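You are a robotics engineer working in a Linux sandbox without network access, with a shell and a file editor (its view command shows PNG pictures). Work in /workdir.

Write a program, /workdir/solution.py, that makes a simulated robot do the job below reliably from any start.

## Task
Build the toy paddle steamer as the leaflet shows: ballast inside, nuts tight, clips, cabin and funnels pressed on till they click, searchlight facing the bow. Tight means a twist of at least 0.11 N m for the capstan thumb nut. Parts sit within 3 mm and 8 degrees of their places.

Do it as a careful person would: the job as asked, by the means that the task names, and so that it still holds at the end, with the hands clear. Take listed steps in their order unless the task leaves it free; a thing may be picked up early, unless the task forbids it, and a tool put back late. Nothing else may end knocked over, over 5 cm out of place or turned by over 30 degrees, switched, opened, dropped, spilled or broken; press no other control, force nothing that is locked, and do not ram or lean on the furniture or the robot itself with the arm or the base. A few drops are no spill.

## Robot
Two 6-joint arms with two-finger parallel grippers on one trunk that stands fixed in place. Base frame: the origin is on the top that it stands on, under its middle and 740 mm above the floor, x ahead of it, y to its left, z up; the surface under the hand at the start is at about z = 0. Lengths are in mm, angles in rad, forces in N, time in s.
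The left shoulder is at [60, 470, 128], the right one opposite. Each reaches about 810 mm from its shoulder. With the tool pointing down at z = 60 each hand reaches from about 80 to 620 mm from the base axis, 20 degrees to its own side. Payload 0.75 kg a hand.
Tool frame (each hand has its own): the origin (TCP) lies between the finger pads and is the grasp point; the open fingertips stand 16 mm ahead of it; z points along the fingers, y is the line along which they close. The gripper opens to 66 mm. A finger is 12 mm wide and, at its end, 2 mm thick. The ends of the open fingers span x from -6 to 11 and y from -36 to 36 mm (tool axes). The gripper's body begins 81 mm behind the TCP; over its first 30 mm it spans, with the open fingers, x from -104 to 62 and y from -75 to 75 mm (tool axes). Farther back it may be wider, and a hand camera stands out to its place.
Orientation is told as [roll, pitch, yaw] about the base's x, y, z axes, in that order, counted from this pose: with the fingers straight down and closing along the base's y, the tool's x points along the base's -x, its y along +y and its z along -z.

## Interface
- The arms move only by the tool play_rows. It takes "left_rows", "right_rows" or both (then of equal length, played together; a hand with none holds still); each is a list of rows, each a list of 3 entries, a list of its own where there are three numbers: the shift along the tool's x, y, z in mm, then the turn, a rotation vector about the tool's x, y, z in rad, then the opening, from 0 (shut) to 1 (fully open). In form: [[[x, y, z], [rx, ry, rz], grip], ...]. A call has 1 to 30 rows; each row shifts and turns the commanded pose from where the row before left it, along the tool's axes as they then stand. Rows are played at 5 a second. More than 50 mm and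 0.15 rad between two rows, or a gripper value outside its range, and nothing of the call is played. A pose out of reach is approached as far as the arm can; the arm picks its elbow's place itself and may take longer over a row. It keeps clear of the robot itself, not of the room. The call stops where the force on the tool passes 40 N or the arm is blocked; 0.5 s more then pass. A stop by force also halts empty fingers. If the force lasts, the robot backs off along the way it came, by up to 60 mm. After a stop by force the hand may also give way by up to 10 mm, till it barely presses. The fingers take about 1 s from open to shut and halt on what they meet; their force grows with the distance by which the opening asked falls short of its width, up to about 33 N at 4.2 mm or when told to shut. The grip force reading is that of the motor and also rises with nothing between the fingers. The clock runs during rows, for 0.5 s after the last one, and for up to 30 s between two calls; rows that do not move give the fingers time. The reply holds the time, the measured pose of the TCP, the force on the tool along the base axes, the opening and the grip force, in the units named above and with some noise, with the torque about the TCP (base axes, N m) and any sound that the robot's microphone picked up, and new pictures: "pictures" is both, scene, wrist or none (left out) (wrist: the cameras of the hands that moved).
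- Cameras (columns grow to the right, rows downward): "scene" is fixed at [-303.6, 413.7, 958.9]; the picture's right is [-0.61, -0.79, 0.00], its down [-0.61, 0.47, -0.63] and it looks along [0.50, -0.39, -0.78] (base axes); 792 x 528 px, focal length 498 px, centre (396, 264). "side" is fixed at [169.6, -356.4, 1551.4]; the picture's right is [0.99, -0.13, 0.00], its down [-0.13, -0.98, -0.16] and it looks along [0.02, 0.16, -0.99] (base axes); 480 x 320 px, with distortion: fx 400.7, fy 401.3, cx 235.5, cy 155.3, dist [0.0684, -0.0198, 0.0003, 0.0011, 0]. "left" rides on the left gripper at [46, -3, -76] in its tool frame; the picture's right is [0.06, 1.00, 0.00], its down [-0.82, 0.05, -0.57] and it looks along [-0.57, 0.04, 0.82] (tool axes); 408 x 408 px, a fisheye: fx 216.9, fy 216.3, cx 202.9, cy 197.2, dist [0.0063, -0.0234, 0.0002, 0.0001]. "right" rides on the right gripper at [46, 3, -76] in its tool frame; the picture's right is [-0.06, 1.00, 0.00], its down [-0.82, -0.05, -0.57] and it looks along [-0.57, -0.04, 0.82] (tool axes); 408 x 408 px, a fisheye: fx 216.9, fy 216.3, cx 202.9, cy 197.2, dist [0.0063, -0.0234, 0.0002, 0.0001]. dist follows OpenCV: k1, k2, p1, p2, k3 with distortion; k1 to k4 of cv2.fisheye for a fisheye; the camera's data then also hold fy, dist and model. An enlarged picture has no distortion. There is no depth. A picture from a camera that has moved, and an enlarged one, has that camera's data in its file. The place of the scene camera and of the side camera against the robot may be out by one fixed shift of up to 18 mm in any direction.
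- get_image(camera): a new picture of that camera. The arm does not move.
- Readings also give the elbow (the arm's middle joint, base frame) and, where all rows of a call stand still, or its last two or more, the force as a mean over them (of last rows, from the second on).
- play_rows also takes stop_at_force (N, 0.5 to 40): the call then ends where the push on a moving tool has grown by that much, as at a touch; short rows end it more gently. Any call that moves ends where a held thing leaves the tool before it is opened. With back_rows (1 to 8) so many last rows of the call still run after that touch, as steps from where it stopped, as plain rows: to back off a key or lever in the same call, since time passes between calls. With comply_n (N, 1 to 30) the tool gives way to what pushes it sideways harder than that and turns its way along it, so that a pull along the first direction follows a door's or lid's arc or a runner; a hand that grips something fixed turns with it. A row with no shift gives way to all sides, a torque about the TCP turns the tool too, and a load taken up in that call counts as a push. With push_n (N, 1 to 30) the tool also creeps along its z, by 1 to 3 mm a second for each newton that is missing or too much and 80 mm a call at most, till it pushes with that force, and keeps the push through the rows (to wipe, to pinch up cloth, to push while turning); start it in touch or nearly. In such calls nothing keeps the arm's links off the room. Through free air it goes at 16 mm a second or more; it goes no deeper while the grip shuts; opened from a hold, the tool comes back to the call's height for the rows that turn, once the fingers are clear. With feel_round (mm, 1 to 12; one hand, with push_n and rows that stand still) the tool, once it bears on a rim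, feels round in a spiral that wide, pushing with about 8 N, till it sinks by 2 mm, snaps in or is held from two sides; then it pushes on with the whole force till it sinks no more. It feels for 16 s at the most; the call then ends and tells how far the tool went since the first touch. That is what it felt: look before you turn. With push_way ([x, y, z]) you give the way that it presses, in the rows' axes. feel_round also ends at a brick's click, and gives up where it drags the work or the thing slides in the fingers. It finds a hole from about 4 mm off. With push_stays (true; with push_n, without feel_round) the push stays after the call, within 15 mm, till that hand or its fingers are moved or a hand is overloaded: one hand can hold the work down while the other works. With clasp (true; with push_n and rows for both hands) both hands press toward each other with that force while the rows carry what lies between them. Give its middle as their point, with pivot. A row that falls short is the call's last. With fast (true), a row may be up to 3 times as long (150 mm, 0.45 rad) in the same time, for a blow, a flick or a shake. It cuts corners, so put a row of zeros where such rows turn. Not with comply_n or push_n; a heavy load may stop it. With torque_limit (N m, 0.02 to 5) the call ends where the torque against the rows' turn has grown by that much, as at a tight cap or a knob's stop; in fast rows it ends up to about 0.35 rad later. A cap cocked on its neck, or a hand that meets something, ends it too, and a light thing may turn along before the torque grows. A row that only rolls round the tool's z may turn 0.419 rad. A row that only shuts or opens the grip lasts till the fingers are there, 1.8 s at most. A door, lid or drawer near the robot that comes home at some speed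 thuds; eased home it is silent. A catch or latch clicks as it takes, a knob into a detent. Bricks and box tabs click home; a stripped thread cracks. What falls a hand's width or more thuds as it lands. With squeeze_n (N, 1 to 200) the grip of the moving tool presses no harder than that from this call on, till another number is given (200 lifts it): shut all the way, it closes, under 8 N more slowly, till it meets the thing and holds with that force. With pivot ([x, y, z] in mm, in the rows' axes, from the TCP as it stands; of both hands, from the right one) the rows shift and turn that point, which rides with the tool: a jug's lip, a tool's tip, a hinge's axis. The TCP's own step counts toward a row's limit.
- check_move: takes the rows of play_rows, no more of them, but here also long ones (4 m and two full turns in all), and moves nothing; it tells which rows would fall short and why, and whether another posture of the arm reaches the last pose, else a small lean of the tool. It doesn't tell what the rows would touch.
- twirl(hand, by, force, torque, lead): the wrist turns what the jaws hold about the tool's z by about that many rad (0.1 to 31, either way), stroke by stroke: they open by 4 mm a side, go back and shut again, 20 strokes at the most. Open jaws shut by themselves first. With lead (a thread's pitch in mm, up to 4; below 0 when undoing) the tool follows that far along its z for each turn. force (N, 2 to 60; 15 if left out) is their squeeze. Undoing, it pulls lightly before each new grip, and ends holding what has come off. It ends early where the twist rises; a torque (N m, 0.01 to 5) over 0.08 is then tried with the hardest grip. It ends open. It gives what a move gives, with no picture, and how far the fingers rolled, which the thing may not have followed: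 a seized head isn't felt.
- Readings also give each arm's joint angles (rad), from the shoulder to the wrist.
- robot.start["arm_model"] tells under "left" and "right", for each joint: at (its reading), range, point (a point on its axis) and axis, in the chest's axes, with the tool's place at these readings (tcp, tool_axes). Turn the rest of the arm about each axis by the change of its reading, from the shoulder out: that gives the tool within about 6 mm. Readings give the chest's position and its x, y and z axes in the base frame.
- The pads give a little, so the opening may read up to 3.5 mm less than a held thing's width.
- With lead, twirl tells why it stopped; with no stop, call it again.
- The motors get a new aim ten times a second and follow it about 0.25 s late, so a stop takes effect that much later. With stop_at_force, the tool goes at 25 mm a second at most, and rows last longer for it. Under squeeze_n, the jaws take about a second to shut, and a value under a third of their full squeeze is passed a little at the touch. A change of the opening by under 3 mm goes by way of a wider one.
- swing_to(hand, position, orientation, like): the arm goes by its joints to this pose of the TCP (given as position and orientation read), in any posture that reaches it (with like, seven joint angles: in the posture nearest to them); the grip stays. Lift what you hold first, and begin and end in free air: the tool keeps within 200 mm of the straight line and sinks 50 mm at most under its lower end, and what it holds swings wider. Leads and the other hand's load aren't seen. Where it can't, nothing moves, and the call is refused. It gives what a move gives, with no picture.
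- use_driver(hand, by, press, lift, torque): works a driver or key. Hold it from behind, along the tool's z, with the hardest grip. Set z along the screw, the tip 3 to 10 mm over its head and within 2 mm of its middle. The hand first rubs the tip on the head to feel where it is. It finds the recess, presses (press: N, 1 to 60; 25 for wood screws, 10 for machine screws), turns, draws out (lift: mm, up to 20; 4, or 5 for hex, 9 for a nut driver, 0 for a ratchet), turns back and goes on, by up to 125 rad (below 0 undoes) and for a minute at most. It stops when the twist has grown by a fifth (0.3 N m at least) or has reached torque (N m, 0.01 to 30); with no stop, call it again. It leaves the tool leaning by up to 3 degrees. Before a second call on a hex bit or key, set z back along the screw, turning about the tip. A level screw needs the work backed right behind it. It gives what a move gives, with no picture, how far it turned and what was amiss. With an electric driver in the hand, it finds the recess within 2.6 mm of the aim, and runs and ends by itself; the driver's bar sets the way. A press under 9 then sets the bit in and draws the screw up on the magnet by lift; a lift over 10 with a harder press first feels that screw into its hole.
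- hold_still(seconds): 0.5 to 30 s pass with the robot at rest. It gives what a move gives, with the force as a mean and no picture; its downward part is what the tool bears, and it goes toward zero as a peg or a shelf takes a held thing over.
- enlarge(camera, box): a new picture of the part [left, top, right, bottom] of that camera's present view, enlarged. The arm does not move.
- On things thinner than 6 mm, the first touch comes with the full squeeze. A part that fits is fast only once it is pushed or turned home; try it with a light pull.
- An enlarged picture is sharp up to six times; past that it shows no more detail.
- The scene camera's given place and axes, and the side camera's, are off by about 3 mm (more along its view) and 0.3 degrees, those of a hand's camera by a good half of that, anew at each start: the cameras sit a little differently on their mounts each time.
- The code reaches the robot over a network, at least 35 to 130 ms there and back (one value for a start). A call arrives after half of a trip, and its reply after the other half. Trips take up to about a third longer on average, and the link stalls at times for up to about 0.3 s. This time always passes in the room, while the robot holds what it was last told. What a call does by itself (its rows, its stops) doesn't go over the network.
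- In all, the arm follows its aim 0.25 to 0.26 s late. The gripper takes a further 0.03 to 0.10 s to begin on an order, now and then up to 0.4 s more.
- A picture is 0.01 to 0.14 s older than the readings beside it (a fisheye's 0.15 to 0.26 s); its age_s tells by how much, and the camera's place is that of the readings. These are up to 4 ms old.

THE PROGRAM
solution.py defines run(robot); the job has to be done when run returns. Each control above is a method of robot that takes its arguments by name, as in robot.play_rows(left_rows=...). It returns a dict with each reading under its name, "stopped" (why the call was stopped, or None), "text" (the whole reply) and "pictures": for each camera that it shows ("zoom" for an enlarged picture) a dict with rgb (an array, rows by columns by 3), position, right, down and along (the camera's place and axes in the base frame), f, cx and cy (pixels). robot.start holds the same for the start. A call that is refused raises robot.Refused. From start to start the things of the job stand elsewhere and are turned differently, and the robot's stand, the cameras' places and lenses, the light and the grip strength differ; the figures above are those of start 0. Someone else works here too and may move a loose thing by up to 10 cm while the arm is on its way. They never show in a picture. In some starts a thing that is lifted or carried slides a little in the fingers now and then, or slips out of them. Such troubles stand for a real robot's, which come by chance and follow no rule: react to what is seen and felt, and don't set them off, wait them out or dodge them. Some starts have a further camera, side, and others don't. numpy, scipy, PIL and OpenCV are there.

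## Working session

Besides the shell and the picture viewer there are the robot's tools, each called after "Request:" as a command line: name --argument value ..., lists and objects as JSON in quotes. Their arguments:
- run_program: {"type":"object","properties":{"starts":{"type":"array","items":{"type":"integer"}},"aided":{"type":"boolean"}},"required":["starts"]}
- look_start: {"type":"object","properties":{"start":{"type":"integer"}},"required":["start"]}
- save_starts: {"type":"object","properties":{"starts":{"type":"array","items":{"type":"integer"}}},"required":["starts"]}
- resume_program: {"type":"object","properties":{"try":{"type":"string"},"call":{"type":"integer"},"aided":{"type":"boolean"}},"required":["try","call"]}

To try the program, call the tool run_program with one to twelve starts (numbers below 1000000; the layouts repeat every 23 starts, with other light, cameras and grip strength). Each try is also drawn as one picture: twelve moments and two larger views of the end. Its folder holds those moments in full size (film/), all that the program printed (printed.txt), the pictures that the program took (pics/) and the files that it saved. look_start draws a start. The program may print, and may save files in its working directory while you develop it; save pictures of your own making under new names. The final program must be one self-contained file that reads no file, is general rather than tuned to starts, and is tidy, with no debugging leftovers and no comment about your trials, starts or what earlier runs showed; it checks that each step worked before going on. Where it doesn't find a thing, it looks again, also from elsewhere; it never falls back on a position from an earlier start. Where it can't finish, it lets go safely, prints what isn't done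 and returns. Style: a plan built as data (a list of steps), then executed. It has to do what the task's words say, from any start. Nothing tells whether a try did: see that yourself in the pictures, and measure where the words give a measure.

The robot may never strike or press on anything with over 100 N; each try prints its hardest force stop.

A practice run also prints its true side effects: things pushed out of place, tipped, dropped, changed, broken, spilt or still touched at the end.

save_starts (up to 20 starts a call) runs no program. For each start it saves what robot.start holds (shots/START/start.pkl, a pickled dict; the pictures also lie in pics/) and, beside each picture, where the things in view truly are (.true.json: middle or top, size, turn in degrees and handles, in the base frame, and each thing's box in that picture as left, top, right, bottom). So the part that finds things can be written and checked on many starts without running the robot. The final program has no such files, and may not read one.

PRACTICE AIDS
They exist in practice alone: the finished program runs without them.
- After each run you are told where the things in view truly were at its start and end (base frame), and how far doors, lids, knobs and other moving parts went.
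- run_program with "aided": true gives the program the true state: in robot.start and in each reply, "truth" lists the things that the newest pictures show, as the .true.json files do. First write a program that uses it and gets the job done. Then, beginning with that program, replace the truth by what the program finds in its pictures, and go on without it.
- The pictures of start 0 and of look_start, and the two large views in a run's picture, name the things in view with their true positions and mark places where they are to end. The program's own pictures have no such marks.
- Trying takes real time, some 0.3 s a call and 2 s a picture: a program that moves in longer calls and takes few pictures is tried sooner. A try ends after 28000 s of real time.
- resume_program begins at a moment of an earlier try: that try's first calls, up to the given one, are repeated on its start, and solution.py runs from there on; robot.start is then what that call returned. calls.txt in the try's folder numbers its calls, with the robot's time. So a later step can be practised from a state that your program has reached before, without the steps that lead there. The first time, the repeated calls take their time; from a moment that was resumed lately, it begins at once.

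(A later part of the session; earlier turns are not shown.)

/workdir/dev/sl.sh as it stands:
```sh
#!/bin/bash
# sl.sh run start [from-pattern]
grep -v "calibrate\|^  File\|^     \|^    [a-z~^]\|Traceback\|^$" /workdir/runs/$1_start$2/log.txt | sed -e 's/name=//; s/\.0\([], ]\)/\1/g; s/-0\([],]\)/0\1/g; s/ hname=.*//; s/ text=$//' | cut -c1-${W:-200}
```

Request:
run_program --starts '[19,24,25,26,27,28,29,30,31,33,36,46]'

```text
start 19: the program ran to its end; ended at 1786 s after 1176 calls; force stops 0; side effects: none; picture: runs/024_start19/film.png
truly, at the start (base frame, mm): toy boat hull middle [328.0, -81.0, 29.0], turned -81.0 degrees; ballast weight middle [122.0, 28.0, 8.0], turned 29.0 degrees; paddle wheel middle [245.0, 184.0, 33.0], turned -2.0 degrees; boat deck middle [440.0, 263.0, 15.0], turned -90.0 degrees; life ring middle [250.0, -317.0, 15.0], turned -90.0 degrees; life ring middle [250.0, -381.0, 15.0], turned -90.0 degrees; wheelhouse middle [606.0, -411.0, 14.0], turned 76.0 degrees; wheelhouse roof middle [392.0, -648.0, 11.0], turned -146.0 degrees; searchlight middle [117.0, -610.0, 16.0], turned 98.0 degrees; funnel crown middle [488.0, -3.0, 7.0], turned 75.0 degrees; funnel crown middle [303.0, -434.0, 11.0], turned -153.0 degrees; mast middle [390.0, -509.0, 56.0], turned -90.0 degrees; lookout basket middle [479.0, -573.0, 7.0], turned 19.0 degrees; pennant middle [632.0, -346.0, 9.0], turned 125.0 degrees; bearing clip middle [228.0, 280.0, 12.0], turned 83.0 degrees; bearing clip middle [155.0, 207.0, 8.0], turned 19.0 degrees
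truly, at the end (base frame, mm): toy boat hull middle [322.0, -68.0, 29.0], turned -83.0 degrees; ballast weight middle [323.0, -83.0, 16.0], turned 97.0 degrees; paddle wheel middle [304.0, 66.0, 36.0], turned -83.0 degrees; boat deck middle [327.0, -107.0, 51.0], turned -83.0 degrees; life ring middle [279.0, -3.0, 48.0], turned -71.0 degrees; life ring middle [348.0, 6.0, 48.0], turned -26.0 degrees; wheelhouse middle [320.0, -50.0, 92.0], turned -83.0 degrees; wheelhouse roof middle [321.0, -49.0, 111.0], turned 97.0 degrees; searchlight middle [321.0, -50.0, 127.0], turned -84.0 degrees; funnel crown middle [311.0, -116.0, 151.0], turned 74.0 degrees; funnel crown middle [345.0, -111.0, 151.0], turned -105.0 degrees; mast middle [340.0, -213.0, 96.0], turned -53.0 degrees; lookout basket middle [340.0, -213.0, 101.0], turned 97.0 degrees; pennant middle [342.0, -201.0, 134.0], turned -100.0 degrees; bearing clip middle [258.0, 60.0, 40.0], turned 97.0 degrees; bearing clip middle [351.0, 72.0, 40.0], turned 97.0 degrees
done; unheard 0 snaps 6 pops 1
cpu 89 mem 279

start 24: the program ran to its end; ended at 1728 s after 1153 calls; force stops 0; side effects: none; picture: runs/024_start24/film.png
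truly, at the start (base frame, mm): toy boat hull middle [318.0, 21.0, 29.0], turned -89.0 degrees; ballast weight middle [264.0, 302.0, 12.0], turned 160.0 degrees; paddle wheel middle [116.0, 178.0, 29.0], turned -149.0 degrees; boat deck middle [440.0, 363.0, 15.0], turned -90.0 degrees; life ring middle [250.0, -217.0, 15.0], turned -90.0 degrees; life ring middle [250.0, -281.0, 15.0], turned -90.0 degrees; wheelhouse middle [427.0, -112.0, 14.0], turned -125.0 degrees; wheelhouse roof middle [456.0, -389.0, 15.0], turned -54.0 degrees; searchlight middle [560.0, -273.0, 16.0], turned 15.0 degrees; funnel crown middle [428.0, 19.0, 7.0], turned 174.0 degrees; funnel crown middle [147.0, -117.0, 7.0], turned -54.0 degrees; mast middle [390.0, -409.0, 56.0], turned -90.0 degrees; lookout basket middle [559.0, -428.0, 7.0], turned -95.0 degrees; pennant middle [86.0, -217.0, 9.0], turned -82.0 degrees; bearing clip middle [112.0, -18.0, 8.0], turned -36.0 degrees; bearing clip middle [577.0, 306.0, 8.0], turned -71.0 degrees
truly, at the end (base frame, mm): toy boat hull middle [331.0, 19.0, 29.0], turned -89.0 degrees; ballast weight middle [332.0, 3.0, 16.0], turned 91.0 degrees; paddle wheel middle [329.0, 153.0, 36.0], turned -89.0 degrees; boat deck middle [332.0, -20.0, 51.0], turned -89.0 degrees; life ring middle [295.0, 88.0, 48.0], turned 69.0 degrees; life ring middle [365.0, 89.0, 48.0], turned 119.0 degrees; wheelhouse middle [331.0, 37.0, 92.0], turned -179.0 degrees; wheelhouse roof middle [332.0, 38.0, 111.0], turned -179.0 degrees; searchlight middle [332.0, 37.0, 127.0], turned -89.0 degrees; funnel crown middle [315.0, -28.0, 151.0], turned -100.0 degrees; funnel crown middle [349.0, -27.0, 151.0], turned -56.0 degrees; mast middle [334.0, -127.0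, 96.0], turned -64.0 degrees; lookout basket middle [333.0, -127.0, 101.0], turned -6.0 degrees; pennant middle [328.0, -117.0, 134.0], turned -60.0 degrees; bearing clip middle [375.0, 155.0, 40.0], turned 91.0 degrees; bearing clip middle [281.0, 153.0, 40.0], turned 93.0 degrees
done; unheard 0 snaps 8 pops 3
cpu 66 mem 259

start 25: the program ran to its end; ended at 1853 s after 1194 calls; force stops 0; side effects: none; picture: runs/024_start25/film.png
truly, at the start (base frame, mm): toy boat hull middle [342.0, 37.0, 29.0], turned -85.0 degrees; ballast weight middle [119.0, 199.0, 8.0], turned -45.0 degrees; paddle wheel middle [324.0, 327.0, 33.0], turned -155.0 degrees; boat deck middle [440.0, 363.0, 15.0], turned -90.0 degrees; life ring middle [250.0, -217.0, 15.0], turned -90.0 degrees; life ring middle [250.0, -281.0, 15.0], turned -90.0 degrees; wheelhouse middle [484.0, -113.0, 14.0], turned 69.0 degrees; wheelhouse roof middle [596.0, -255.0, 11.0], turned -35.0 degrees; searchlight middle [394.0, -324.0, 20.0], turned 40.0 degrees; funnel crown middle [471.0, -382.0, 11.0], turned 25.0 degrees; funnel crown middle [191.0, -60.0, 7.0], turned 31.0 degrees; mast middle [390.0, -409.0, 56.0], turned -90.0 degrees; lookout basket middle [614.0, -328.0, 7.0], turned 137.0 degrees; pennant middle [359.0, -497.0, 9.0], turned -169.0 degrees; bearing clip middle [71.0, 302.0, 8.0], turned 153.0 degrees; bearing clip middle [288.0, 501.0, 10.0], turned -97.0 degrees
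truly, at the end (base frame, mm): toy boat hull middle [335.0, 43.0, 29.0], turned -88.0 degrees; ballast weight middle [336.0, 28.0, 16.0], turned -88.0 degrees; paddle wheel middle [331.0, 178.0, 36.0], turned 92.0 degrees; boat deck middle [336.0, 4.0, 51.0], turned -89.0 degrees; life ring middle [298.0, 112.0, 48.0], turned 137.0 degrees; life ring middle [368.0, 114.0, 48.0], turned 121.0 degrees; wheelhouse middle [334.0, 61.0, 92.0], turned 92.0 degrees; wheelhouse roof middle [334.0, 61.0, 111.0], turned 2.0 degrees; searchlight middle [334.0, 62.0, 127.0], turned -87.0 degrees; funnel crown middle [319.0, -3.0, 151.0], turned -156.0 degrees; funnel crown middle [353.0, -3.0, 151.0], turned 35.0 degrees; mast middle [339.0, -103.0, 96.0], turned -58.0 degrees; lookout basket middle [338.0, -103.0, 101.0], turned -177.0 degrees; pennant middle [338.0, -91.0, 134.0], turned -89.0 degrees; bearing clip middle [284.0, 177.0, 40.0], turned -88.0 degrees; bearing clip middle [378.0, 180.0, 40.0], turned -87.0 degrees
done; unheard 0 snaps 7 pops 2
cpu 69 mem 288

start 26: the program ran to its end; ended at 1679 s after 1070 calls; force stops 0; side effects: none; picture: runs/024_start26/film.png
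truly, at the start (base frame, mm): toy boat hull middle [340.0, 12.0, 29.0], turned -90.0 degrees; ballast weight middle [461.0, 160.0, 8.0], turned 114.0 degrees; paddle wheel middle [303.0, 464.0, 33.0], turned -28.0 degrees; boat deck middle [424.0, 384.0, 15.0], turned -87.0 degrees; life ring middle [250.0, -217.0, 15.0], turned -90.0 degrees; life ring middle [250.0, -281.0, 15.0], turned -90.0 degrees; wheelhouse middle [434.0, -392.0, 18.0], turned 75.0 degrees; wheelhouse roof middle [659.0, -301.0, 11.0], turned -70.0 degrees; searchlight middle [76.0, -301.0, 16.0], turned -171.0 degrees; funnel crown middle [172.0, 28.0, 7.0], turned -159.0 degrees; funnel crown middle [186.0, -331.0, 7.0], turned 48.0 degrees; mast middle [390.0, -409.0, 56.0], turned -90.0 degrees; lookout basket middle [134.0, -247.0, 7.0], turned -45.0 degrees; pennant middle [493.0, -414.0, 13.0], turned 115.0 degrees; bearing clip middle [328.0, 219.0, 8.0], turned 179.0 degrees; bearing clip middle [217.0, 418.0, 12.0], turned -141.0 degrees
truly, at the end (base frame, mm): toy boat hull middle [345.0, 9.0, 29.0], turned -94.0 degrees; ballast weight middle [344.0, -6.0, 16.0], turned 86.0 degrees; paddle wheel middle [354.0, 144.0, 36.0], turned -94.0 degrees; boat deck middle [342.0, -29.0, 51.0], turned -94.0 degrees; life ring middle [315.0, 83.0, 48.0], turned 113.0 degrees; life ring middle [385.0, 77.0, 48.0], turned 117.0 degrees; wheelhouse middle [346.0, 28.0, 92.0], turned -4.0 degrees; wheelhouse roof middle [345.0, 29.0, 111.0], turned 86.0 degrees; searchlight middle [345.0, 29.0, 127.0], turned -93.0 degrees; funnel crown middle [359.0, -37.0, 151.0], turned 168.0 degrees; funnel crown middle [325.0, -35.0, 151.0], turned -176.0 degrees; mast middle [334.0, -135.0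, 96.0], turned -41.0 degrees; lookout basket middle [334.0, -136.0, 101.0], turned -93.0 degrees; pennant middle [340.0, -125.0, 134.0], turned -118.0 degrees; bearing clip middle [401.0, 141.0, 40.0], turned -93.0 degrees; bearing clip middle [307.0, 147.0, 40.0], turned -94.0 degrees
done; unheard 0 snaps 7 pops 2
cpu 78 mem 281

start 27: the program ran to its end; ended at 2504 s after 1510 calls; force stops 0; side effects: none; picture: runs/024_start27/film.png
truly, at the start (base frame, mm): toy boat hull middle [269.0, -32.0, 29.0], turned -89.0 degrees; ballast weight middle [113.0, 257.0, 8.0], turned -174.0 degrees; paddle wheel middle [237.0, 388.0, 33.0], turned -90.0 degrees; boat deck middle [390.0, 313.0, 15.0], turned -90.0 degrees; life ring middle [200.0, -267.0, 15.0], turned -90.0 degrees; life ring middle [200.0, -331.0, 15.0], turned -90.0 degrees; wheelhouse middle [581.0, -370.0, 14.0], turned 54.0 degrees; wheelhouse roof middle [32.0, -313.0, 11.0], turned -4.0 degrees; searchlight middle [484.0, -415.0, 16.0], turned -70.0 degrees; funnel crown middle [430.0, -405.0, 11.0], turned -65.0 degrees; funnel crown middle [599.0, -305.0, 7.0], turned -24.0 degrees; mast middle [340.0, -459.0, 56.0], turned -90.0 degrees; lookout basket middle [140.0, -174.0, 7.0], turned 146.0 degrees; pennant middle [259.0, -538.0, 9.0], turned 118.0 degrees; bearing clip middle [270.0, 307.0, 12.0], turned -12.0 degrees; bearing clip middle [398.0, -106.0, 8.0], turned -40.0 degrees
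truly, at the end (base frame, mm): toy boat hull middle [274.0, -23.0, 29.0], turned -92.0 degrees; ballast weight middle [273.0, -37.0, 16.0], turned 88.0 degrees; paddle wheel middle [279.0, 112.0, 36.0], turned -92.0 degrees; boat deck middle [272.0, -62.0, 51.0], turned -92.0 degrees; life ring middle [241.0, 48.0, 48.0], turned -79.0 degrees; life ring middle [311.0, 46.0, 48.0], turned -49.0 degrees; wheelhouse middle [581.0, -370.0, 14.0], turned 54.0 degrees; wheelhouse roof middle [32.0, -313.0, 11.0], turned -4.0 degrees; searchlight middle [484.0, -415.0, 16.0], turned -70.0 degrees; funnel crown middle [430.0, -405.0, 11.0], turned -65.0 degrees; funnel crown middle [599.0, -305.0, 7.0], turned -24.0 degrees; mast middle [340.0, -459.0, 56.0], turned -90.0 degrees; lookout basket middle [140.0, -174.0, 7.0], turned 146.0 degrees; pennant middle [259.0, -538.0, 9.0], turned 118.0 degrees; bearing clip middle [326.0, 110.0, 40.0], turned 87.0 degrees; bearing clip middle [232.0, 114.0, 40.0], turned 90.0 degrees
FAILED Trouble('the bow nut cannot be brought to its place (no nut has been found)') (2365, 'do')
cpu 139 mem 226

start 28: the program ran to its end; ended at 1596 s after 1023 calls; force stops 0; side effects: none; picture: runs/024_start28/film.png
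truly, at the start (base frame, mm): toy boat hull middle [325.0, -25.0, 29.0], turned -90.0 degrees; ballast weight middle [337.0, 271.0, 12.0], turned -88.0 degrees; paddle wheel middle [48.0, 215.0, 29.0], turned -88.0 degrees; boat deck middle [424.0, 330.0, 15.0], turned -88.0 degrees; life ring middle [250.0, -267.0, 15.0], turned -90.0 degrees; life ring middle [250.0, -331.0, 15.0], turned -90.0 degrees; wheelhouse middle [466.0, -120.0, 14.0], turned -164.0 degrees; wheelhouse roof middle [626.0, -360.0, 11.0], turned 108.0 degrees; searchlight middle [288.0, -435.0, 20.0], turned 83.0 degrees; funnel crown middle [362.0, -528.0, 7.0], turned -90.0 degrees; funnel crown middle [462.0, -63.0, 7.0], turned -66.0 degrees; mast middle [390.0, -459.0, 56.0], turned -90.0 degrees; lookout basket middle [638.0, -267.0, 7.0], turned -85.0 degrees; pennant middle [268.0, -544.0, 9.0], turned -163.0 degrees; bearing clip middle [430.0, 81.0, 8.0], turned -21.0 degrees; bearing clip middle [189.0, 50.0, 8.0], turned 112.0 degrees
truly, at the end (base frame, mm): toy boat hull middle [323.0, -30.0, 29.0], turned -87.0 degrees; ballast weight middle [323.0, -45.0, 16.0], turned 93.0 degrees; paddle wheel middle [316.0, 105.0, 36.0], turned -87.0 degrees; boat deck middle [325.0, -69.0, 51.0], turned -87.0 degrees; life ring middle [354.0, 41.0, 48.0], turned 90.0 degrees; life ring middle [284.0, 37.0, 48.0], turned 87.0 degrees; wheelhouse middle [322.0, -12.0, 92.0], turned -87.0 degrees; wheelhouse roof middle [322.0, -12.0, 111.0], turned 93.0 degrees; searchlight middle [322.0, -11.0, 127.0], turned -85.0 degrees; funnel crown middle [342.0, -76.0, 151.0], turned -65.0 degrees; funnel crown middle [308.0, -77.0, 151.0], turned -20.0 degrees; mast middle [330.0, -176.0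, 96.0], turned -57.0 degrees; lookout basket middle [330.0, -176.0, 101.0], turned -82.0 degrees; pennant middle [330.0, -164.0, 134.0], turned -87.0 degrees; bearing clip middle [363.0, 107.0, 40.0], turned 93.0 degrees; bearing clip middle [269.0, 103.0, 40.0], turned -85.0 degrees
done; unheard 0 snaps 5 pops 0
cpu 76 mem 257

start 29: the program ran to its end; ended at 1594 s after 954 calls; force stops 0; side effects: none; picture: runs/024_start29/film.png
truly, at the start (base frame, mm): toy boat hull middle [325.0, 25.0, 29.0], turned -90.0 degrees; ballast weight middle [176.0, 140.0, 8.0], turned -60.0 degrees; paddle wheel middle [264.0, 437.0, 33.0], turned 88.0 degrees; boat deck middle [440.0, 363.0, 15.0], turned -90.0 degrees; life ring middle [250.0, -217.0, 15.0], turned -90.0 degrees; life ring middle [250.0, -281.0, 15.0], turned -90.0 degrees; wheelhouse middle [453.0, -505.0, 14.0], turned -32.0 degrees; wheelhouse roof middle [391.0, -334.0, 15.0], turned 5.0 degrees; searchlight middle [267.0, -387.0, 20.0], turned 132.0 degrees; funnel crown middle [71.0, -201.0, 7.0], turned -83.0 degrees; funnel crown middle [227.0, 8.0, 7.0], turned -119.0 degrees; mast middle [390.0, -409.0, 56.0], turned -90.0 degrees; lookout basket middle [118.0, -322.0, 7.0], turned -89.0 degrees; pennant middle [578.0, -249.0, 9.0], turned -13.0 degrees; bearing clip middle [355.0, 320.0, 12.0], turned -178.0 degrees; bearing clip middle [411.0, 189.0, 8.0], turned 53.0 degrees
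truly, at the end (base frame, mm): toy boat hull middle [323.0, 32.0, 29.0], turned -90.0 degrees; ballast weight middle [323.0, 17.0, 16.0], turned -90.0 degrees; paddle wheel middle [322.0, 167.0, 36.0], turned 90.0 degrees; boat deck middle [440.0, 363.0, 15.0], turned -90.0 degrees; life ring middle [250.0, -217.0, 15.0], turned -90.0 degrees; life ring middle [250.0, -281.0, 15.0], turned -90.0 degrees; wheelhouse middle [453.0, -505.0, 14.0], turned -32.0 degrees; wheelhouse roof middle [391.0, -334.0, 15.0], turned 5.0 degrees; searchlight middle [267.0, -387.0, 20.0], turned 132.0 degrees; funnel crown middle [71.0, -201.0, 7.0], turned -83.0 degrees; funnel crown middle [227.0, 8.0, 7.0], turned -119.0 degrees; mast middle [390.0, -409.0, 56.0], turned -90.0 degrees; lookout basket middle [118.0, -322.0, 7.0], turned -89.0 degrees; pennant middle [578.0, -249.0, 9.0], turned -13.0 degrees; bearing clip middle [370.0, 167.0, 40.0], turned -88.0 degrees; bearing clip middle [271.0, 164.0, 51.0], turned -87.0 degrees
FAILED Trouble('the starboard clip cannot be brought to its place (no clip has been found)') (2365, 'do')
cpu 114 mem 222

start 30: the program ran to its end; ended at 2940 s after 1598 calls; force stops 0; side effects: none; picture: runs/024_start30/film.png
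truly, at the start (base frame, mm): toy boat hull middle [255.0, -77.0, 29.0], turned 80.0 degrees; ballast weight middle [381.0, 59.0, 8.0], turned 78.0 degrees; paddle wheel middle [287.0, 338.0, 33.0], turned -90.0 degrees; boat deck middle [440.0, 263.0, 15.0], turned -90.0 degrees; life ring middle [250.0, -317.0, 15.0], turned -90.0 degrees; life ring middle [250.0, -381.0, 15.0], turned -90.0 degrees; wheelhouse middle [588.0, -336.0, 14.0], turned -43.0 degrees; wheelhouse roof middle [568.0, -483.0, 11.0], turned -146.0 degrees; searchlight middle [482.0, -491.0, 20.0], turned -84.0 degrees; funnel crown middle [377.0, -63.0, 7.0], turned -110.0 degrees; funnel crown middle [305.0, -425.0, 11.0], turned 5.0 degrees; mast middle [390.0, -509.0, 56.0], turned -90.0 degrees; lookout basket middle [335.0, -331.0, 11.0], turned 158.0 degrees; pennant middle [220.0, -443.0, 14.0], turned 16.0 degrees; bearing clip middle [130.0, 203.0, 8.0], turned -45.0 degrees; bearing clip middle [458.0, 47.0, 8.0], turned -46.0 degrees
truly, at the end (base frame, mm): toy boat hull middle [256.0, -80.0, 29.0], turned 81.0 degrees; ballast weight middle [259.0, -66.0, 16.0], turned 81.0 degrees; paddle wheel middle [235.0, -214.0, 36.0], turned -99.0 degrees; boat deck middle [440.0, 263.0, 15.0], turned -90.0 degrees; life ring middle [250.0, -317.0, 15.0], turned -90.0 degrees; life ring middle [250.0, -381.0, 15.0], turned -90.0 degrees; wheelhouse middle [588.0, -336.0, 14.0], turned -43.0 degrees; wheelhouse roof middle [568.0, -483.0, 11.0], turned -146.0 degrees; searchlight middle [482.0, -491.0, 20.0], turned -84.0 degrees; funnel crown middle [377.0, -63.0, 7.0], turned -110.0 degrees; funnel crown middle [305.0, -425.0, 11.0], turned 5.0 degrees; mast middle [390.0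, -509.0, 56.0], turned -90.0 degrees; lookout basket middle [335.0, -331.0, 11.0], turned 158.0 degrees; pennant middle [220.0, -443.0, 14.0], turned 16.0 degrees; bearing clip middle [185.0, -205.0, 56.0], turned -100.0 degrees; bearing clip middle [188.0, -206.0, 40.0], turned -98.0 degrees
FAILED Trouble('the starboard clip cannot be brought to its place (no clip has been found)') (2365, 'do')
cpu 157 mem 233

start 31: the program ran to its end; ended at 1839 s after 1217 calls; force stops 1, the hardest at 40 N; side effects: none; picture: runs/024_start31/film.png
truly, at the start (base frame, mm): toy boat hull middle [318.0, -130.0, 29.0], turned -156.0 degrees; ballast weight middle [382.0, 59.0, 8.0], turned -63.0 degrees; paddle wheel middle [223.0, 62.0, 29.0], turned -132.0 degrees; boat deck middle [440.0, 263.0, 15.0], turned -90.0 degrees; life ring middle [250.0, -317.0, 15.0], turned -90.0 degrees; life ring middle [250.0, -381.0, 15.0], turned -90.0 degrees; wheelhouse middle [161.0, -616.0, 14.0], turned -166.0 degrees; wheelhouse roof middle [554.0, -372.0, 11.0], turned 97.0 degrees; searchlight middle [321.0, -656.0, 16.0], turned 142.0 degrees; funnel crown middle [249.0, -511.0, 11.0], turned 129.0 degrees; funnel crown middle [631.0, -410.0, 7.0], turned -80.0 degrees; mast middle [390.0, -509.0, 56.0], turned -90.0 degrees; lookout basket middle [221.0, -596.0, 7.0], turned 78.0 degrees; pennant middle [138.0, -357.0, 9.0], turned 12.0 degrees; bearing clip middle [67.0, 265.0, 8.0], turned 58.0 degrees; bearing clip middle [259.0, 344.0, 12.0], turned 45.0 degrees
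truly, at the end (base frame, mm): toy boat hull middle [331.0, -135.0, 29.0], turned -154.0 degrees; ballast weight middle [318.0, -141.0, 16.0], turned -154.0 degrees; paddle wheel middle [452.0, -75.0, 36.0], turned -154.0 degrees; boat deck middle [296.0, -152.0, 51.0], turned -154.0 degrees; life ring middle [378.0, -73.0, 48.0], turned -110.0 degrees; life ring middle [408.0, -135.0, 48.0], turned -93.0 degrees; wheelhouse middle [347.0, -127.0, 92.0], turned 26.0 degrees; wheelhouse roof middle [347.0, -126.0, 111.0], turned 26.0 degrees; searchlight middle [347.0, -126.0, 127.0], turned -156.0 degrees; funnel crown middle [297.0, -170.0, 151.0], turned -147.0 degrees; funnel crown middle [282.0, -139.0, 151.0], turned 21.0 degrees; mast middle [200.0, -199.0, 96.0], turned -33.0 degrees; lookout basket middle [200.0, -199.0, 101.0], turned 169.0 degrees; pennant middle [211.0, -194.0, 134.0], turned -154.0 degrees; bearing clip middle [431.0, -33.0, 41.0], turned -153.0 degrees; bearing clip middle [473.0, -117.0, 40.0], turned 26.0 degrees
done; unheard 0 snaps 6 pops 1
cpu 71 mem 259

start 33: the program ran to its end; ended at 1524 s after 929 calls; force stops 0; side effects: none; picture: runs/024_start33/film.png
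truly, at the start (base frame, mm): toy boat hull middle [311.0, -31.0, 29.0], turned 84.0 degrees; ballast weight middle [453.0, 9.0, 8.0], turned 14.0 degrees; paddle wheel middle [289.0, 493.0, 29.0], turned 12.0 degrees; boat deck middle [429.0, 318.0, 15.0], turned -91.0 degrees; life ring middle [250.0, -267.0, 15.0], turned -90.0 degrees; life ring middle [250.0, -331.0, 15.0], turned -90.0 degrees; wheelhouse middle [676.0, -291.0, 14.0], turned 29.0 degrees; wheelhouse roof middle [446.0, -425.0, 15.0], turned -6.0 degrees; searchlight middle [479.0, -95.0, 16.0], turned 86.0 degrees; funnel crown middle [170.0, -333.0, 7.0], turned -178.0 degrees; funnel crown middle [159.0, -251.0, 7.0], turned -167.0 degrees; mast middle [390.0, -459.0, 56.0], turned -90.0 degrees; lookout basket middle [326.0, -295.0, 11.0], turned 145.0 degrees; pennant middle [330.0, -443.0, 13.0], turned -75.0 degrees; bearing clip middle [225.0, 230.0, 12.0], turned -1.0 degrees; bearing clip middle [439.0, 60.0, 8.0], turned 1.0 degrees
truly, at the end (base frame, mm): toy boat hull middle [311.0, -35.0, 29.0], turned 84.0 degrees; ballast weight middle [313.0, -20.0, 16.0], turned 84.0 degrees; paddle wheel middle [296.0, -169.0, 36.0], turned -96.0 degrees; boat deck middle [429.0, 318.0, 15.0], turned -91.0 degrees; life ring middle [250.0, -267.0, 15.0], turned -90.0 degrees; life ring middle [250.0, -331.0, 15.0], turned -90.0 degrees; wheelhouse middle [676.0, -291.0, 14.0], turned 29.0 degrees; wheelhouse roof middle [446.0, -425.0, 15.0], turned -6.0 degrees; searchlight middle [479.0, -95.0, 16.0], turned 86.0 degrees; funnel crown middle [170.0, -333.0, 7.0], turned -178.0 degrees; funnel crown middle [159.0, -251.0, 7.0], turned -167.0 degrees; mast middle [390.0, -459.0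, 56.0], turned -90.0 degrees; lookout basket middle [326.0, -295.0, 11.0], turned 145.0 degrees; pennant middle [330.0, -443.0, 13.0], turned -75.0 degrees; bearing clip middle [255.0, -142.0, 46.0], turned 53.0 degrees; bearing clip middle [249.0, -164.0, 40.0], turned -96.0 degrees
FAILED Trouble('the starboard clip cannot be brought to its place (no grip on the clip has room)') (2365, 'do')
cpu 94 mem 267

start 36: the program ran to its end; ended at 178 s after 118 calls; force stops 0; side effects: none; picture: runs/024_start36/film.png
truly, at the start (base frame, mm): toy boat hull middle [334.0, 94.0, 29.0], turned 1.0 degrees; ballast weight middle [169.0, 265.0, 8.0], turned 64.0 degrees; paddle wheel middle [232.0, 498.0, 33.0], turned -60.0 degrees; boat deck middle [429.0, 431.0, 15.0], turned -88.0 degrees; life ring middle [250.0, -167.0, 15.0], turned -90.0 degrees; life ring middle [250.0, -231.0, 15.0], turned -90.0 degrees; wheelhouse middle [417.0, -283.0, 18.0], turned 163.0 degrees; wheelhouse roof middle [564.0, -293.0, 11.0], turned 165.0 degrees; searchlight middle [539.0, -390.0, 16.0], turned 169.0 degrees; funnel crown middle [343.0, -258.0, 11.0], turned 137.0 degrees; funnel crown middle [473.0, -172.0, 11.0], turned 134.0 degrees; mast middle [390.0, -359.0, 56.0], turned -90.0 degrees; lookout basket middle [318.0, -114.0, 7.0], turned 143.0 degrees; pennant middle [105.0, -131.0, 9.0], turned -46.0 degrees; bearing clip middle [294.0, 393.0, 12.0], turned 55.0 degrees; bearing clip middle [611.0, 334.0, 8.0], turned 122.0 degrees
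truly, at the end (base frame, mm): toy boat hull middle [334.0, 94.0, 29.0], turned 1.0 degrees; ballast weight middle [169.0, 265.0, 8.0], turned 64.0 degrees; paddle wheel middle [232.0, 498.0, 33.0], turned -60.0 degrees; boat deck middle [429.0, 431.0, 15.0], turned -88.0 degrees; life ring middle [250.0, -167.0, 15.0], turned -90.0 degrees; life ring middle [250.0, -231.0, 15.0], turned -90.0 degrees; wheelhouse middle [417.0, -283.0, 18.0], turned 163.0 degrees; wheelhouse roof middle [564.0, -293.0, 11.0], turned 165.0 degrees; searchlight middle [539.0, -390.0, 16.0], turned 169.0 degrees; funnel crown middle [343.0, -258.0, 11.0], turned 137.0 degrees; funnel crown middle [473.0, -172.0, 11.0], turned 134.0 degrees; mast middle [390.0, -359.0, 56.0], turned -90.0 degrees; lookout basket middle [318.0, -114.0, 7.0], turned 143.0 degrees; pennant middle [105.0, -131.0, 9.0], turned -46.0 degrees; bearing clip middle [294.0, 393.0, 12.0], turned 55.0 degrees; bearing clip middle [611.0, 334.0, 8.0], turned 122.0 degrees
FAILED Trouble("the hands' cameras do not make out the hull") (1643, 'survey')
cpu 22 mem 212

start 46: the program ran to its end; ended at 1719 s after 1103 calls; force stops 0; side effects: none; picture: runs/024_start46/film.png
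truly, at the start (base frame, mm): toy boat hull middle [275.0, -75.0, 29.0], turned -90.0 degrees; ballast weight middle [410.0, 42.0, 8.0], turned 124.0 degrees; paddle wheel middle [270.0, 329.0, 33.0], turned 33.0 degrees; boat deck middle [390.0, 263.0, 15.0], turned -90.0 degrees; life ring middle [200.0, -317.0, 15.0], turned -90.0 degrees; life ring middle [200.0, -381.0, 15.0], turned -90.0 degrees; wheelhouse middle [400.0, -594.0, 14.0], turned -145.0 degrees; wheelhouse roof middle [249.0, -512.0, 15.0], turned 83.0 degrees; searchlight middle [131.0, -44.0, 16.0], turned 170.0 degrees; funnel crown middle [522.0, -451.0, 7.0], turned -162.0 degrees; funnel crown middle [383.0, -176.0, 7.0], turned -23.0 degrees; mast middle [340.0, -509.0, 56.0], turned -90.0 degrees; lookout basket middle [540.0, -507.0, 7.0], turned 8.0 degrees; pennant middle [279.0, -422.0, 13.0], turned 176.0 degrees; bearing clip middle [297.0, 175.0, 12.0], turned 65.0 degrees; bearing clip middle [72.0, 133.0, 8.0], turned -103.0 degrees
truly, at the end (base frame, mm): toy boat hull middle [292.0, -69.0, 29.0], turned -85.0 degrees; ballast weight middle [293.0, -84.0, 16.0], turned 95.0 degrees; paddle wheel middle [280.0, 65.0, 36.0], turned -85.0 degrees; boat deck middle [295.0, -108.0, 51.0], turned -85.0 degrees; life ring middle [320.0, 4.0, 48.0], turned -38.0 degrees; life ring middle [251.0, -3.0, 48.0], turned -45.0 degrees; wheelhouse middle [290.0, -51.0, 92.0], turned 5.0 degrees; wheelhouse roof middle [290.0, -50.0, 111.0], turned -175.0 degrees; searchlight middle [290.0, -50.0, 127.0], turned -85.0 degrees; funnel crown middle [279.0, -116.0, 151.0], turned -168.0 degrees; funnel crown middle [313.0, -113.0, 151.0], turned -152.0 degrees; mast middle [304.0,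 -214.0, 96.0], turned -26.0 degrees; lookout basket middle [305.0, -214.0, 101.0], turned 25.0 degrees; pennant middle [304.0, -202.0, 134.0], turned -86.0 degrees; bearing clip middle [327.0, 70.0, 40.0], turned 97.0 degrees; bearing clip middle [233.0, 62.0, 40.0], turned -84.0 degrees
done; unheard 0 snaps 5 pops 0
cpu 68 mem 248
```

```bash
cd /workdir; sort -n /tmp/mem.txt | head -1; for s in 19 24 26 25; do echo "-- $s"; W=165 dev/sl.sh 024 $s | sed -n '/== step 19 /,$p' | grep -v " boat \|== " | head -14; done
```

```text
1364
-- 19
#426 t1721 c1135 plan pennant cost=120.82 lean=0 yaw=0 side=right at=[616.93,-333.42,0.26] relay=None
#427 t1726 c1137 locate pennant score=0.89 moved=[0.26,0.71,2.39,0,0,-0.01]
#428 t1730 c1140 close pennant score=0.95 moved=[0.01,-0.91,2.09,0.01,0.01,0]
#429 t1739 c1146 grip pennant width=11.3 miss=[0.19,0.62,2.37,0,0,0] shift=[1.93,0.08,-0.15,0.01,-0.01,0.01]
#431 t1749 c1151 held pennant support=[0.65,0.65] seen=260 moved=[1.12,-1.1,0.38,0.01,0.01,0.13]
#432 t1749 c1151 mouth mast support=0.95 seen=170 moved=[0.29,0.53,0.24,-0.02,0,0]
#433 t1757 c1156 held pennant support=[0.67,0.67] seen=249 moved=[0.47,0.8,0.06,-0.01,0.01,0.09]
#434 t1757 c1156 mouth mast support=0.99 seen=78 moved=[0.39,1.13,-0.16,-0.04,-0.01,0]
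#435 t1768 c1163 trim tries=6 miss=[-0.57,-0.12,0,-0.69,0.6,0.05] above=5.63
#436 t1770 c1165 dip pennant miss=[-0.15,-0.21,-10.83,-1.02,1.44,0.25]
#437 t1774 c1167 press newtons=2 left=1.73 force=[1.62,1.16,2.46] heard=
#439 t1780 c1173 seat pennant support=0.75 paint=0.71 across=0.91 along=-4.56 turn=[-1.74,-0.31,-6.85]
-- 24
#421 t1680 c1120 plan pennant cost=0.02 lean=0 yaw=180 side=right at=[85.11,-225.54,0.43] relay=None
#422 t1684 c1122 locate pennant score=0.94 moved=[1.25,-0.64,1.33,0.01,0.01,0]
#423 t1689 c1126 close pennant score=0.98 moved=[0.14,-0.16,-0.64,0,0,0]
#424 t1695 c1130 grip pennant width=11.1 miss=[0.03,-0.23,0.79,0,0,-0.01] shift=[0.2,-0.2,-0.2,0,0,0]
#426 t1701 c1134 held pennant support=[0.75,0.75] seen=204 moved=[-0.16,1.11,0.54,0.01,0.01,0.13]
#427 t1701 c1134 mouth mast support=0.96 seen=174 moved=[-0.16,-0.34,0.16,0.02,0,0]
#428 t1705 c1137 held pennant support=[0.74,0.74] seen=202 moved=[-0.1,-0.18,0.42,0.01,0.01,-0.09]
#429 t1705 c1137 mouth mast support=0.99 seen=124 moved=[0.23,-0.22,0.05,-0.01,0,0]
#430 t1710 c1140 trim tries=2 miss=[-0.03,-0.23,0,0.1,0.07,-0.89] above=5.14
#431 t1712 c1142 dip pennant miss=[-0.17,-0.16,-10.46,-1.77,1.17,0.67]
#432 t1716 c1144 press newtons=2 left=-0.87 force=[1.24,1.73,5.07] heard=
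#434 t1721 c1150 seat pennant support=0.74 paint=0.75 across=1.1 along=-3.27 turn=[-0.53,0.34,6.74]
-- 26
#384 t1612 c1031 plan pennant cost=0.62 lean=0 yaw=180 side=right at=[491.48,-403.68,3.82] relay=None
#385 t1617 c1033 locate pennant score=0.92 moved=[-1,2.19,3.43,0.02,0,0.03]
#386 t1624 c1038 close pennant score=0.94 moved=[0.02,0.58,0.7,0,0,0]
#387 t1633 c1044 grip pennant width=10.8 miss=[0.27,1.74,1.97,0,0,0] shift=[2.5,-1.54,-0.08,0,-0.01,0]
#389 t1641 c1048 held pennant support=[0.53,0.73] seen=176 moved=[-3.93,0.11,0.08,-0.01,0.04,-0.04]
#390 t1641 c1048 mouth mast support=0.92 seen=166 moved=[-0.68,-0.51,0.35,0.02,0,0]
#391 t1647 c1051 held pennant support=[0.7,0.7] seen=177 moved=[0.38,-0.25,0.53,0,0,0]
#392 t1647 c1051 mouth mast support=0.93 seen=136 moved=[-0.5,-0.86,0.41,0.04,-0.01,0]
#393 t1652 c1054 trim tries=2 miss=[0.44,0.11,0,-0.23,-0.36,-0.18] above=4.4
#394 t1654 c1056 dip pennant miss=[0.34,-0.42,-16.13,-1.7,1.94,0.09]
#395 t1658 c1058 press newtons=2 left=3.12 force=[-0.11,-0.01,6.11] heard=
#396 t1663 c1060 press newtons=4 left=3.14 force=[1.22,2.07,13.29] heard=
#398 t1672 c1067 seat pennant support=0.78 paint=0.81 across=1.45 along=-2.48 turn=[-0.1,0.89,-4.97]
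-- 25
#430 t1795 c1156 plan pennant cost=0.02 lean=0 yaw=180 side=right at=[353.02,-505.33,0.1] relay=None
#431 t1800 c1158 locate pennant score=0.94 moved=[-9.55,1.15,1.12,0,0.01,-0.02]
#432 t1800 c1158 plan pennant cost=0.02 lean=0 yaw=180 side=right at=[343.47,-504.17,1.21] relay=None
#433 t1802 c1160 locate pennant score=0.94 moved=[-0.09,0.02,0,0,0,0]
#434 t1808 c1164 close pennant score=0.96 moved=[0.14,0.27,-1.64,0,0,0]
#435 t1812 c1167 grip pennant width=11.1 miss=[0.41,0.07,0.63,0,0,0] shift=[-0.4,-0.1,0.01,0,0,0]
#437 t1819 c1171 held pennant support=[0.95,0.95] seen=204 moved=[0.05,0.69,0.29,0.01,0.01,0.01]
#438 t1819 c1171 mouth mast support=0.99 seen=153 moved=[0.07,-1.57,0.03,0.02,0,0]
#439 t1823 c1174 held pennant support=[0.95,0.95] seen=211 moved=[0.17,0.23,0.09,0,0,0]
#440 t1823 c1174 mouth mast support=0.99 seen=106 moved=[0.14,-0.78,0.01,-0.03,0.01,0]
#441 t1834 c1181 trim tries=6 miss=[0.26,0.43,0,-0.01,-0.14,-0.07] above=3.73
#442 t1836 c1183 dip pennant miss=[0.99,0.12,-8.45,-0.95,1.01,0.09]
#443 t1840 c1185 press newtons=2 left=-0.24 force=[-4.08,-5.46,-1.76] heard=
#445 t1846 c1191 seat pennant support=0.98 paint=0.9 across=1.14 along=-3.23 turn=[-0.27,0.16,-0.4]
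```

```bash
cd /workdir; python3 dev/lg.py 024_start19 428 431 024_start24 423 426 024_start26 386 389 394 398 w=1400
```

```text
(no output)
```

View /workdir/pics/m.png

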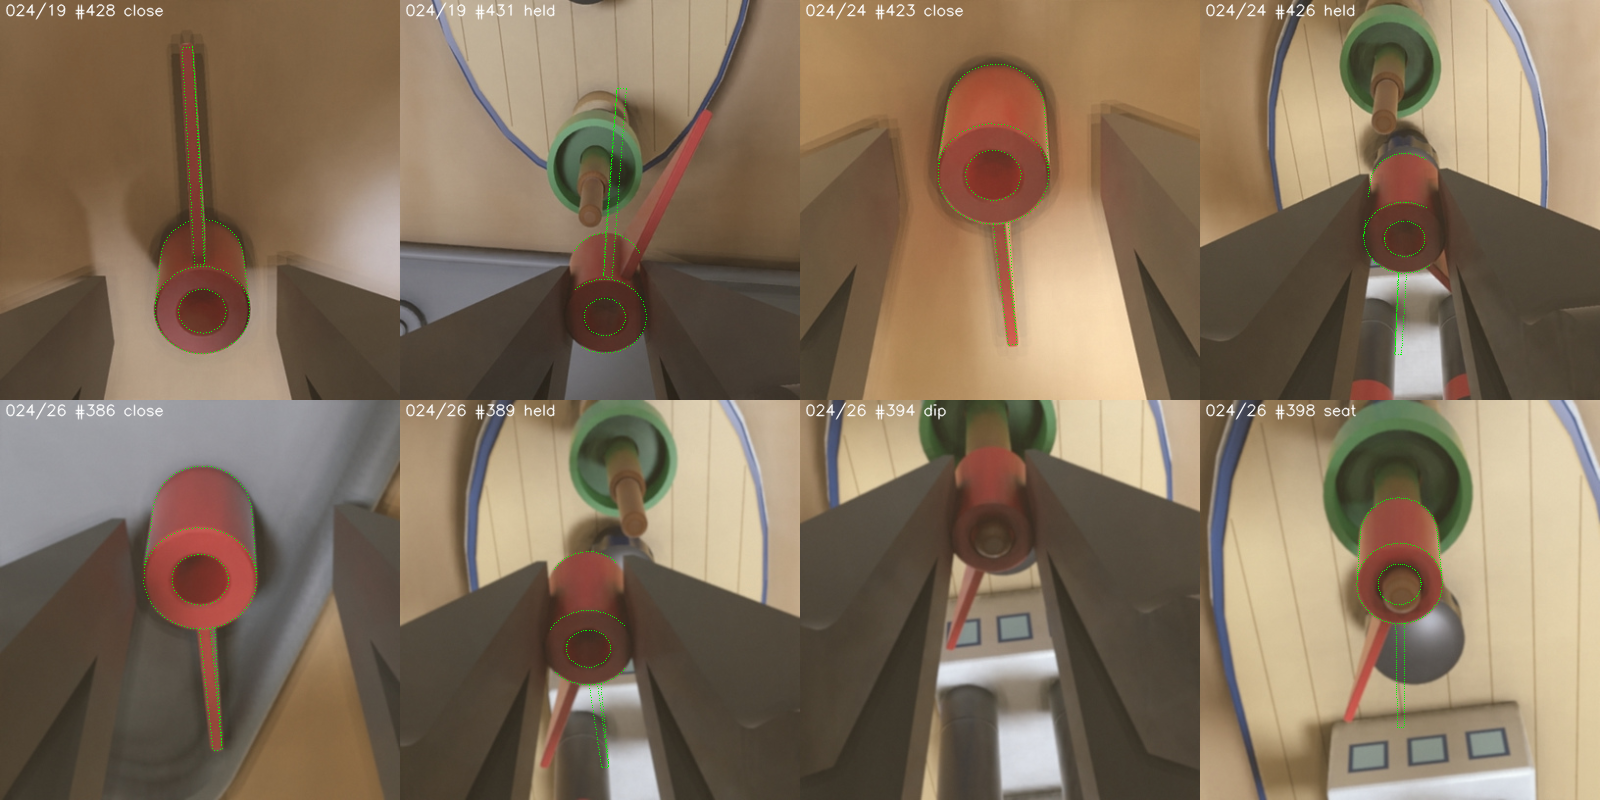

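```bash
cd /workdir; python3 dev/st.py 024 step=2,3 | cut -c1-260; for s in 29; do echo "-- $s"; W=165 dev/sl.sh 024 $s | sed -n '/== step 3 /,$p' | grep -v " boat \|== " | head -30; done
```

```text
2 port clip
   19 L0/0 L1/10 |t9:1.4 (-0.2,1.1,-8) SNAP p-0.1 S[0.97 0.3 2.3 4]
   24 L1/-10 |t0:0.2 (-0.7,-0.6,-8) p-0.4 p-0.6 S[0.98 3.1 -1.3 0] S[0.99 3.9 0.5 1] S[0.97 4.4 3.1 9] !Trouble('the port clip does not sit') L0/0 L0/0 L0/0 L0/0 |t3:0.3 (2.6,-0.6,-9) SNAP p-0.0 S[0.99 2.1 1.0 16] S[0.97 0.5 2.9 5]
   25 L0/0 |t5:0.2 (0.2,-0.7,-10) SNAP p-0.6 S[0.98 0.5 1.2 2]
   26 L0/0 |t1:0.2 (-0.7,-0.4,-10) SNAP p-0.1 S[0.95 0.4 0.9 3]
   27 L0/0 |t3:0.5 (-2.0,1.6,-10) SNAP p-0.8 S[0.96 0.4 1.6 4]
   28 L0/0 |t1:0.3 (-1.1,0.1,-11) SNAP p-0.4 S[0.97 0.4 1.9 5]
   29 L0/0 |t4:0.5 (-1.8,0.7,-8) SNAP p0.0 S[0.97 0.4 1.7 4]
   30 R4/-20 |t4:0.5 (-1.1,-1.6,-9) p-0.5 p-1.8 S[0.94 3.8 -2.5 2] S[0.69 2.0 7.0 10] S[0.58 2.3 3.2 16] !Trouble('the port clip does not sit') R0/0 R0/0 !Missing('the clip is not where it was') R8/40 |t4:0.3 (-1.9,-0.8,-3) (-3.5,-2.2,-5) p8.0 p6.4 SNAP |t3:0.
   31 L9/10> L9/10> STOP:the force on the tool  R0/0 R0/0 R0/0 |t4:0.3 SNAP (0.3,1.4,-10) p1.2 S[0.97 2.0 -0.0 13] S[0.94 0.4 0.6 5]
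   33 R7/30 |t3:0.4 (0.6,0.1,-9) p-0.6 p-4.2 S[0.98 4.1 -0.0 4] S[0.55 2.0 9.8 0] S[0.85 3.4 -43.0 8] !Trouble('the port clip does not sit') R0/0 !Missing('the clip is not where it was') L8/0> L8/0> R0/0 |t7:0.5 (0.8,0.9,3) (1.7,2.1,1) (3.3,1.8,2) |t6:0.4 SNAP
   46 L0/0 |t2:0.4 (0.1,0.3,-10) SNAP p0.1 S[0.96 0.5 1.1 3]
3 starboard clip
   19 L2/10 |t5:0.3 (-0.1,0.3,-8) SNAP p1.0 S[0.93 0.3 1.6 3]
   24 L1/0 |t2:0.2 (-0.3,0.5,-9) SNAP p-0.4 S[0.95 0.8 1.6 4]
   25 L1/10 |t2:0.4 (-0.3,0.3,-9) SNAP p0.9 S[0.99 1.4 -0.0 10] S[0.99 0.4 -0.8 3]
   26 L0/0 L1/10 |t2:0.4 SNAP (-0.0,0.3,-10) p1.5 S[0.92 0.4 1.5 3]
   27 R8/0> L0/0 |t3:0.5 (0.2,0.1,-10) SNAP p-0.6 S[0.95 0.9 2.2 4]
   28 L0/0 |t4:0.4 (0.4,0.3,-10) SNAP p-0.8 S[0.96 1.0 1.6 4]
   29 L1/10 |t5:0.4 (-2.2,0.8,-5) p1.2 p0.5 S[0.70 3.1 12.9 1] S[0.72 2.1 14.6 8] S[0.69 4.3 -1.2 13] !Trouble('the starboard clip does not sit') L0/0 !Missing('the clip is not where it was') L1/-10 L1/-10 !Missing('the clip is not where it was') L1/10 L1/10 |
   30 !Trouble('no clip has been found') !Trouble('no clip has been found') !Trouble('no clip has been found') !Trouble('no clip has been found') R0/0 !Missing('the clip is not where it was') !Trouble('no clip has been found') R10/10 !Missing('the clip is not 
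   31 L5/-20 |t3:0.5 (-1.6,0.8,-6) p-2.2 p-4.3 S[0.94 4.2 -3.7 3] S[0.53 2.5 -4.3 16] S[0.93 4.1 -1.6 4] !Trouble('the starboard clip does not sit') R1/10 |t8:0.7 SNAP (0.0,0.7,-10) p2.9 S[0.96 1.0 -1.4 2]
   33 !Trouble('no clip has been found') R1/0 !Missing('the clip is not where it was') !Trouble('no clip has been found') !Trouble('no clip has been found') R466/-20 !Trouble('no grip on the clip has room') R466/-20 !Trouble('no grip on the clip has room') R46
   46 L0/0 |t1:0.3 (-0.5,0.4,-10) SNAP p-0.4 S[0.95 0.7 1.8 4]
-- 29
#75 t300 c184 plan clip cost=0.74 lean=10 yaw=270 side=left at=[404.14,190.25,0.8] relay=None
#76 t304 c186 locate clip score=0.95 moved=[0.42,1.25,-3.02,0.04,0.04,0.01]
#77 t311 c191 close clip score=0.95 moved=[-0.28,0.21,1.32,0,0,0.01]
#78 t315 c194 grip clip width=26.6 miss=[-0.72,-0.39,-0.3,0,0,0] shift=[0.09,0.11,0.46,0,0,0]
#80 t320 c198 held clip support=[1,1] seen=144 moved=[0.42,0.29,-2.25,0,-0.04,0]
#81 t320 c198 mouth hull support=0.89 seen=197 moved=[1.02,0.69,0.02,0,0,0.03]
#82 t324 c201 held clip support=[0.98,0.98] seen=144 moved=[-0.22,-0.22,-0.7,0,-0.01,0]
#83 t324 c201 mouth hull support=0.98 seen=150 moved=[0.53,0.23,0.01,0,0,0]
#84 t332 c207 trim tries=5 miss=[-0.39,-0.2,0,0.85,0.73,-0.13] above=3.9
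#85 t334 c209 dip clip miss=[-2.25,0.79,-5.39,0.01,0.63,-0.08]
#86 t338 c211 press newtons=8 left=1.25 force=[3.27,-3.34,10.15] heard=
#87 t343 c213 press newtons=12 left=0.5 force=[2.68,-2.87,11.77] heard=
#89 t352 c220 seat clip support=0.7 paint=0 across=3.12 along=12.94 turn=[1.32,0.49,-0.17]
#91 t356 c223 seat clip support=0.72 paint=0 across=2.13 along=14.64 turn=[7.33,-2.92,0.08]
#93 t361 c226 seat clip support=0.69 paint=0 across=4.3 along=-1.16 turn=[-2.46,13.09,0.2]
#94 t361 c226 trouble what=Trouble('the starboard clip does not sit')
#95 t364 c228 plan clip cost=0.3 lean=0 yaw=270 side=left at=[263.3,173.46,32.63] relay=None
#96 t370 c230 locate clip score=0.18 moved=[8.47,1.3,7.34,0.04,-0.23,-0.05]
#97 t370 c230 trouble what=Missing('the clip is not where it was')
#98 t372 c232 inspect side=left point=[265.11,173.78,0]
#99 t378 c248 plan clip cost=0.55 lean=-10 yaw=270 side=left at=[206.78,192.36,1.26] relay=None
#100 t383 c250 locate clip score=0.57 moved=[-2.83,6.47,-1.85,0.07,0.14,0.02]
#101 t383 c250 plan clip cost=0.55 lean=-10 yaw=270 side=left at=[203.95,198.83,-0.59] relay=None
#102 t385 c252 locate clip score=0.43 moved=[1.53,-2.97,-0.88,-0.01,0.02,-0.03]
#103 t385 c252 trouble what=Missing('the clip is not where it was')
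#104 t388 c254 inspect side=left point=[203.83,198.75,0]
#105 t391 c270 plan clip cost=0.81 lean=10 yaw=90 side=left at=[206.79,192.36,1.15] relay=None
#106 t400 c273 locate clip score=0.68 moved=[0.8,-0.62,-2.73,0.07,0.15,-0.01]
#107 t400 c273 plan clip cost=0.61 lean=10 yaw=270 side=left at=[207.6,191.74,-1.58] relay=None
#108 t408 c276 locate clip score=0.5 moved=[-0.93,1.44,-0.07,-0.03,0,0]
```

```bash
cd /workdir; for s in 24 30 33; do echo "-- $s"; W=150 dev/sl.sh 024 $s | sed -n '/== step 2 /,$p' | grep "held\|mouth\|trim\|dip\|seat" | head -7; done;  W=150 dev/sl.sh 024 31 | sed -n '/== step 3 /,$p' | grep "held\|mouth\|trim\|dip\|seat" | head -7
```

```text
-- 24
#72 t284 c167 held clip support=[0.92,0.92] seen=170 moved=[-0.17,0.14,-0.22,0,0,0]
#73 t284 c167 mouth hull support=0.93 seen=279 moved=[-0.35,-0.15,0.91,0.02,0,0.01]
#74 t289 c171 held clip support=[0.93,0.93] seen=170 moved=[-0.1,-0.01,-0.3,0,0,0]
#75 t289 c171 mouth hull support=0.93 seen=183 moved=[-0.38,-0.04,0.92,0,0.01,0]
#76 t291 c172 trim tries=0 miss=[0.06,-0.23,0,-0.03,0,-0.64] above=4.64
#77 t293 c174 dip clip miss=[-0.65,-0.56,-7.53,0.64,0.93,0.6]
#81 t310 c184 seat clip support=0.98 paint=0.91 across=3.15 along=-1.29 turn=[0.07,-0.18,0.03]
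-- 30
#78 t342 c194 held clip support=[0.95,0.95] seen=190 moved=[0.89,-0.12,-1.29,0.01,-0.02,-0.01]
#79 t342 c194 mouth hull support=0.89 seen=201 moved=[0.53,0.15,-0.39,-0.01,0.01,-0.01]
#80 t346 c197 held clip support=[0.97,0.97] seen=187 moved=[-0.01,0.3,-0.05,0,0,0]
#81 t346 c197 mouth hull support=0.85 seen=283 moved=[-0.15,0.73,0.64,0,0.01,0]
#82 t353 c202 trim tries=4 miss=[-0.36,0.3,0,-0.41,-0.21,0.08] above=2.61
#83 t355 c204 dip clip miss=[-1.08,-1.55,-8.83,-1.22,0.9,-0.15]
#87 t372 c214 seat clip support=0.94 paint=0.94 across=3.83 along=-2.51 turn=[-0.14,-0.88,-1.23]
-- 33
#72 t323 c181 held clip support=[0.98,0.98] seen=141 moved=[-0.23,0.65,2.33,0,0,0]
#73 t323 c181 mouth hull support=0.99 seen=43 moved=[0.94,-0.1,0,0,0,0]
#74 t326 c184 held clip support=[0.99,0.99] seen=100 moved=[-0.49,0.16,0.71,0,-0.01,0]
#75 t326 c184 mouth hull support=0.99 seen=77 moved=[0.11,-0.09,0.04,0,0,-0.01]
#76 t332 c188 trim tries=3 miss=[0.22,0.3,0,-0.62,-0.56,-0.09] above=1.94
#77 t334 c190 dip clip miss=[0.56,0.14,-8.83,-0.46,0.97,0.32]
#81 t351 c200 seat clip support=0.98 paint=0.81 across=4.11 along=-0.04 turn=[-3.07,-2.09,-0.82]
#102 t460 c263 held clip support=[0.95,0.95] seen=191 moved=[1.01,-0.29,-1.08,0,-0.01,0.01]
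#103 t460 c263 mouth hull support=0.9 seen=232 moved=[-0.01,0.27,0.62,0,-0.01,0]
#104 t467 c268 held clip support=[0.96,0.96] seen=191 moved=[-0.23,0.07,0.49,0,0,0]
#105 t467 c268 mouth hull support=0.88 seen=295 moved=[0.01,0.58,1.05,0,0,0]
#106 t473 c272 trim tries=3 miss=[-0.45,0.15,0,-0.04,0.14,-0.28] above=5.78
#107 t475 c274 dip clip miss=[-1.57,0.79,-6.41,1.22,0.59,0.13]
#111 t493 c285 seat clip support=0.94 paint=0.94 across=4.19 along=-3.66 turn=[-1.71,-1.3,-2.7]
```

```bash
cd /workdir; python3 dev/lg.py 024_start24 75 77 81 83 024_start33 75 77 81 024_start29 85 w=1600
```

```text
(no output)
```

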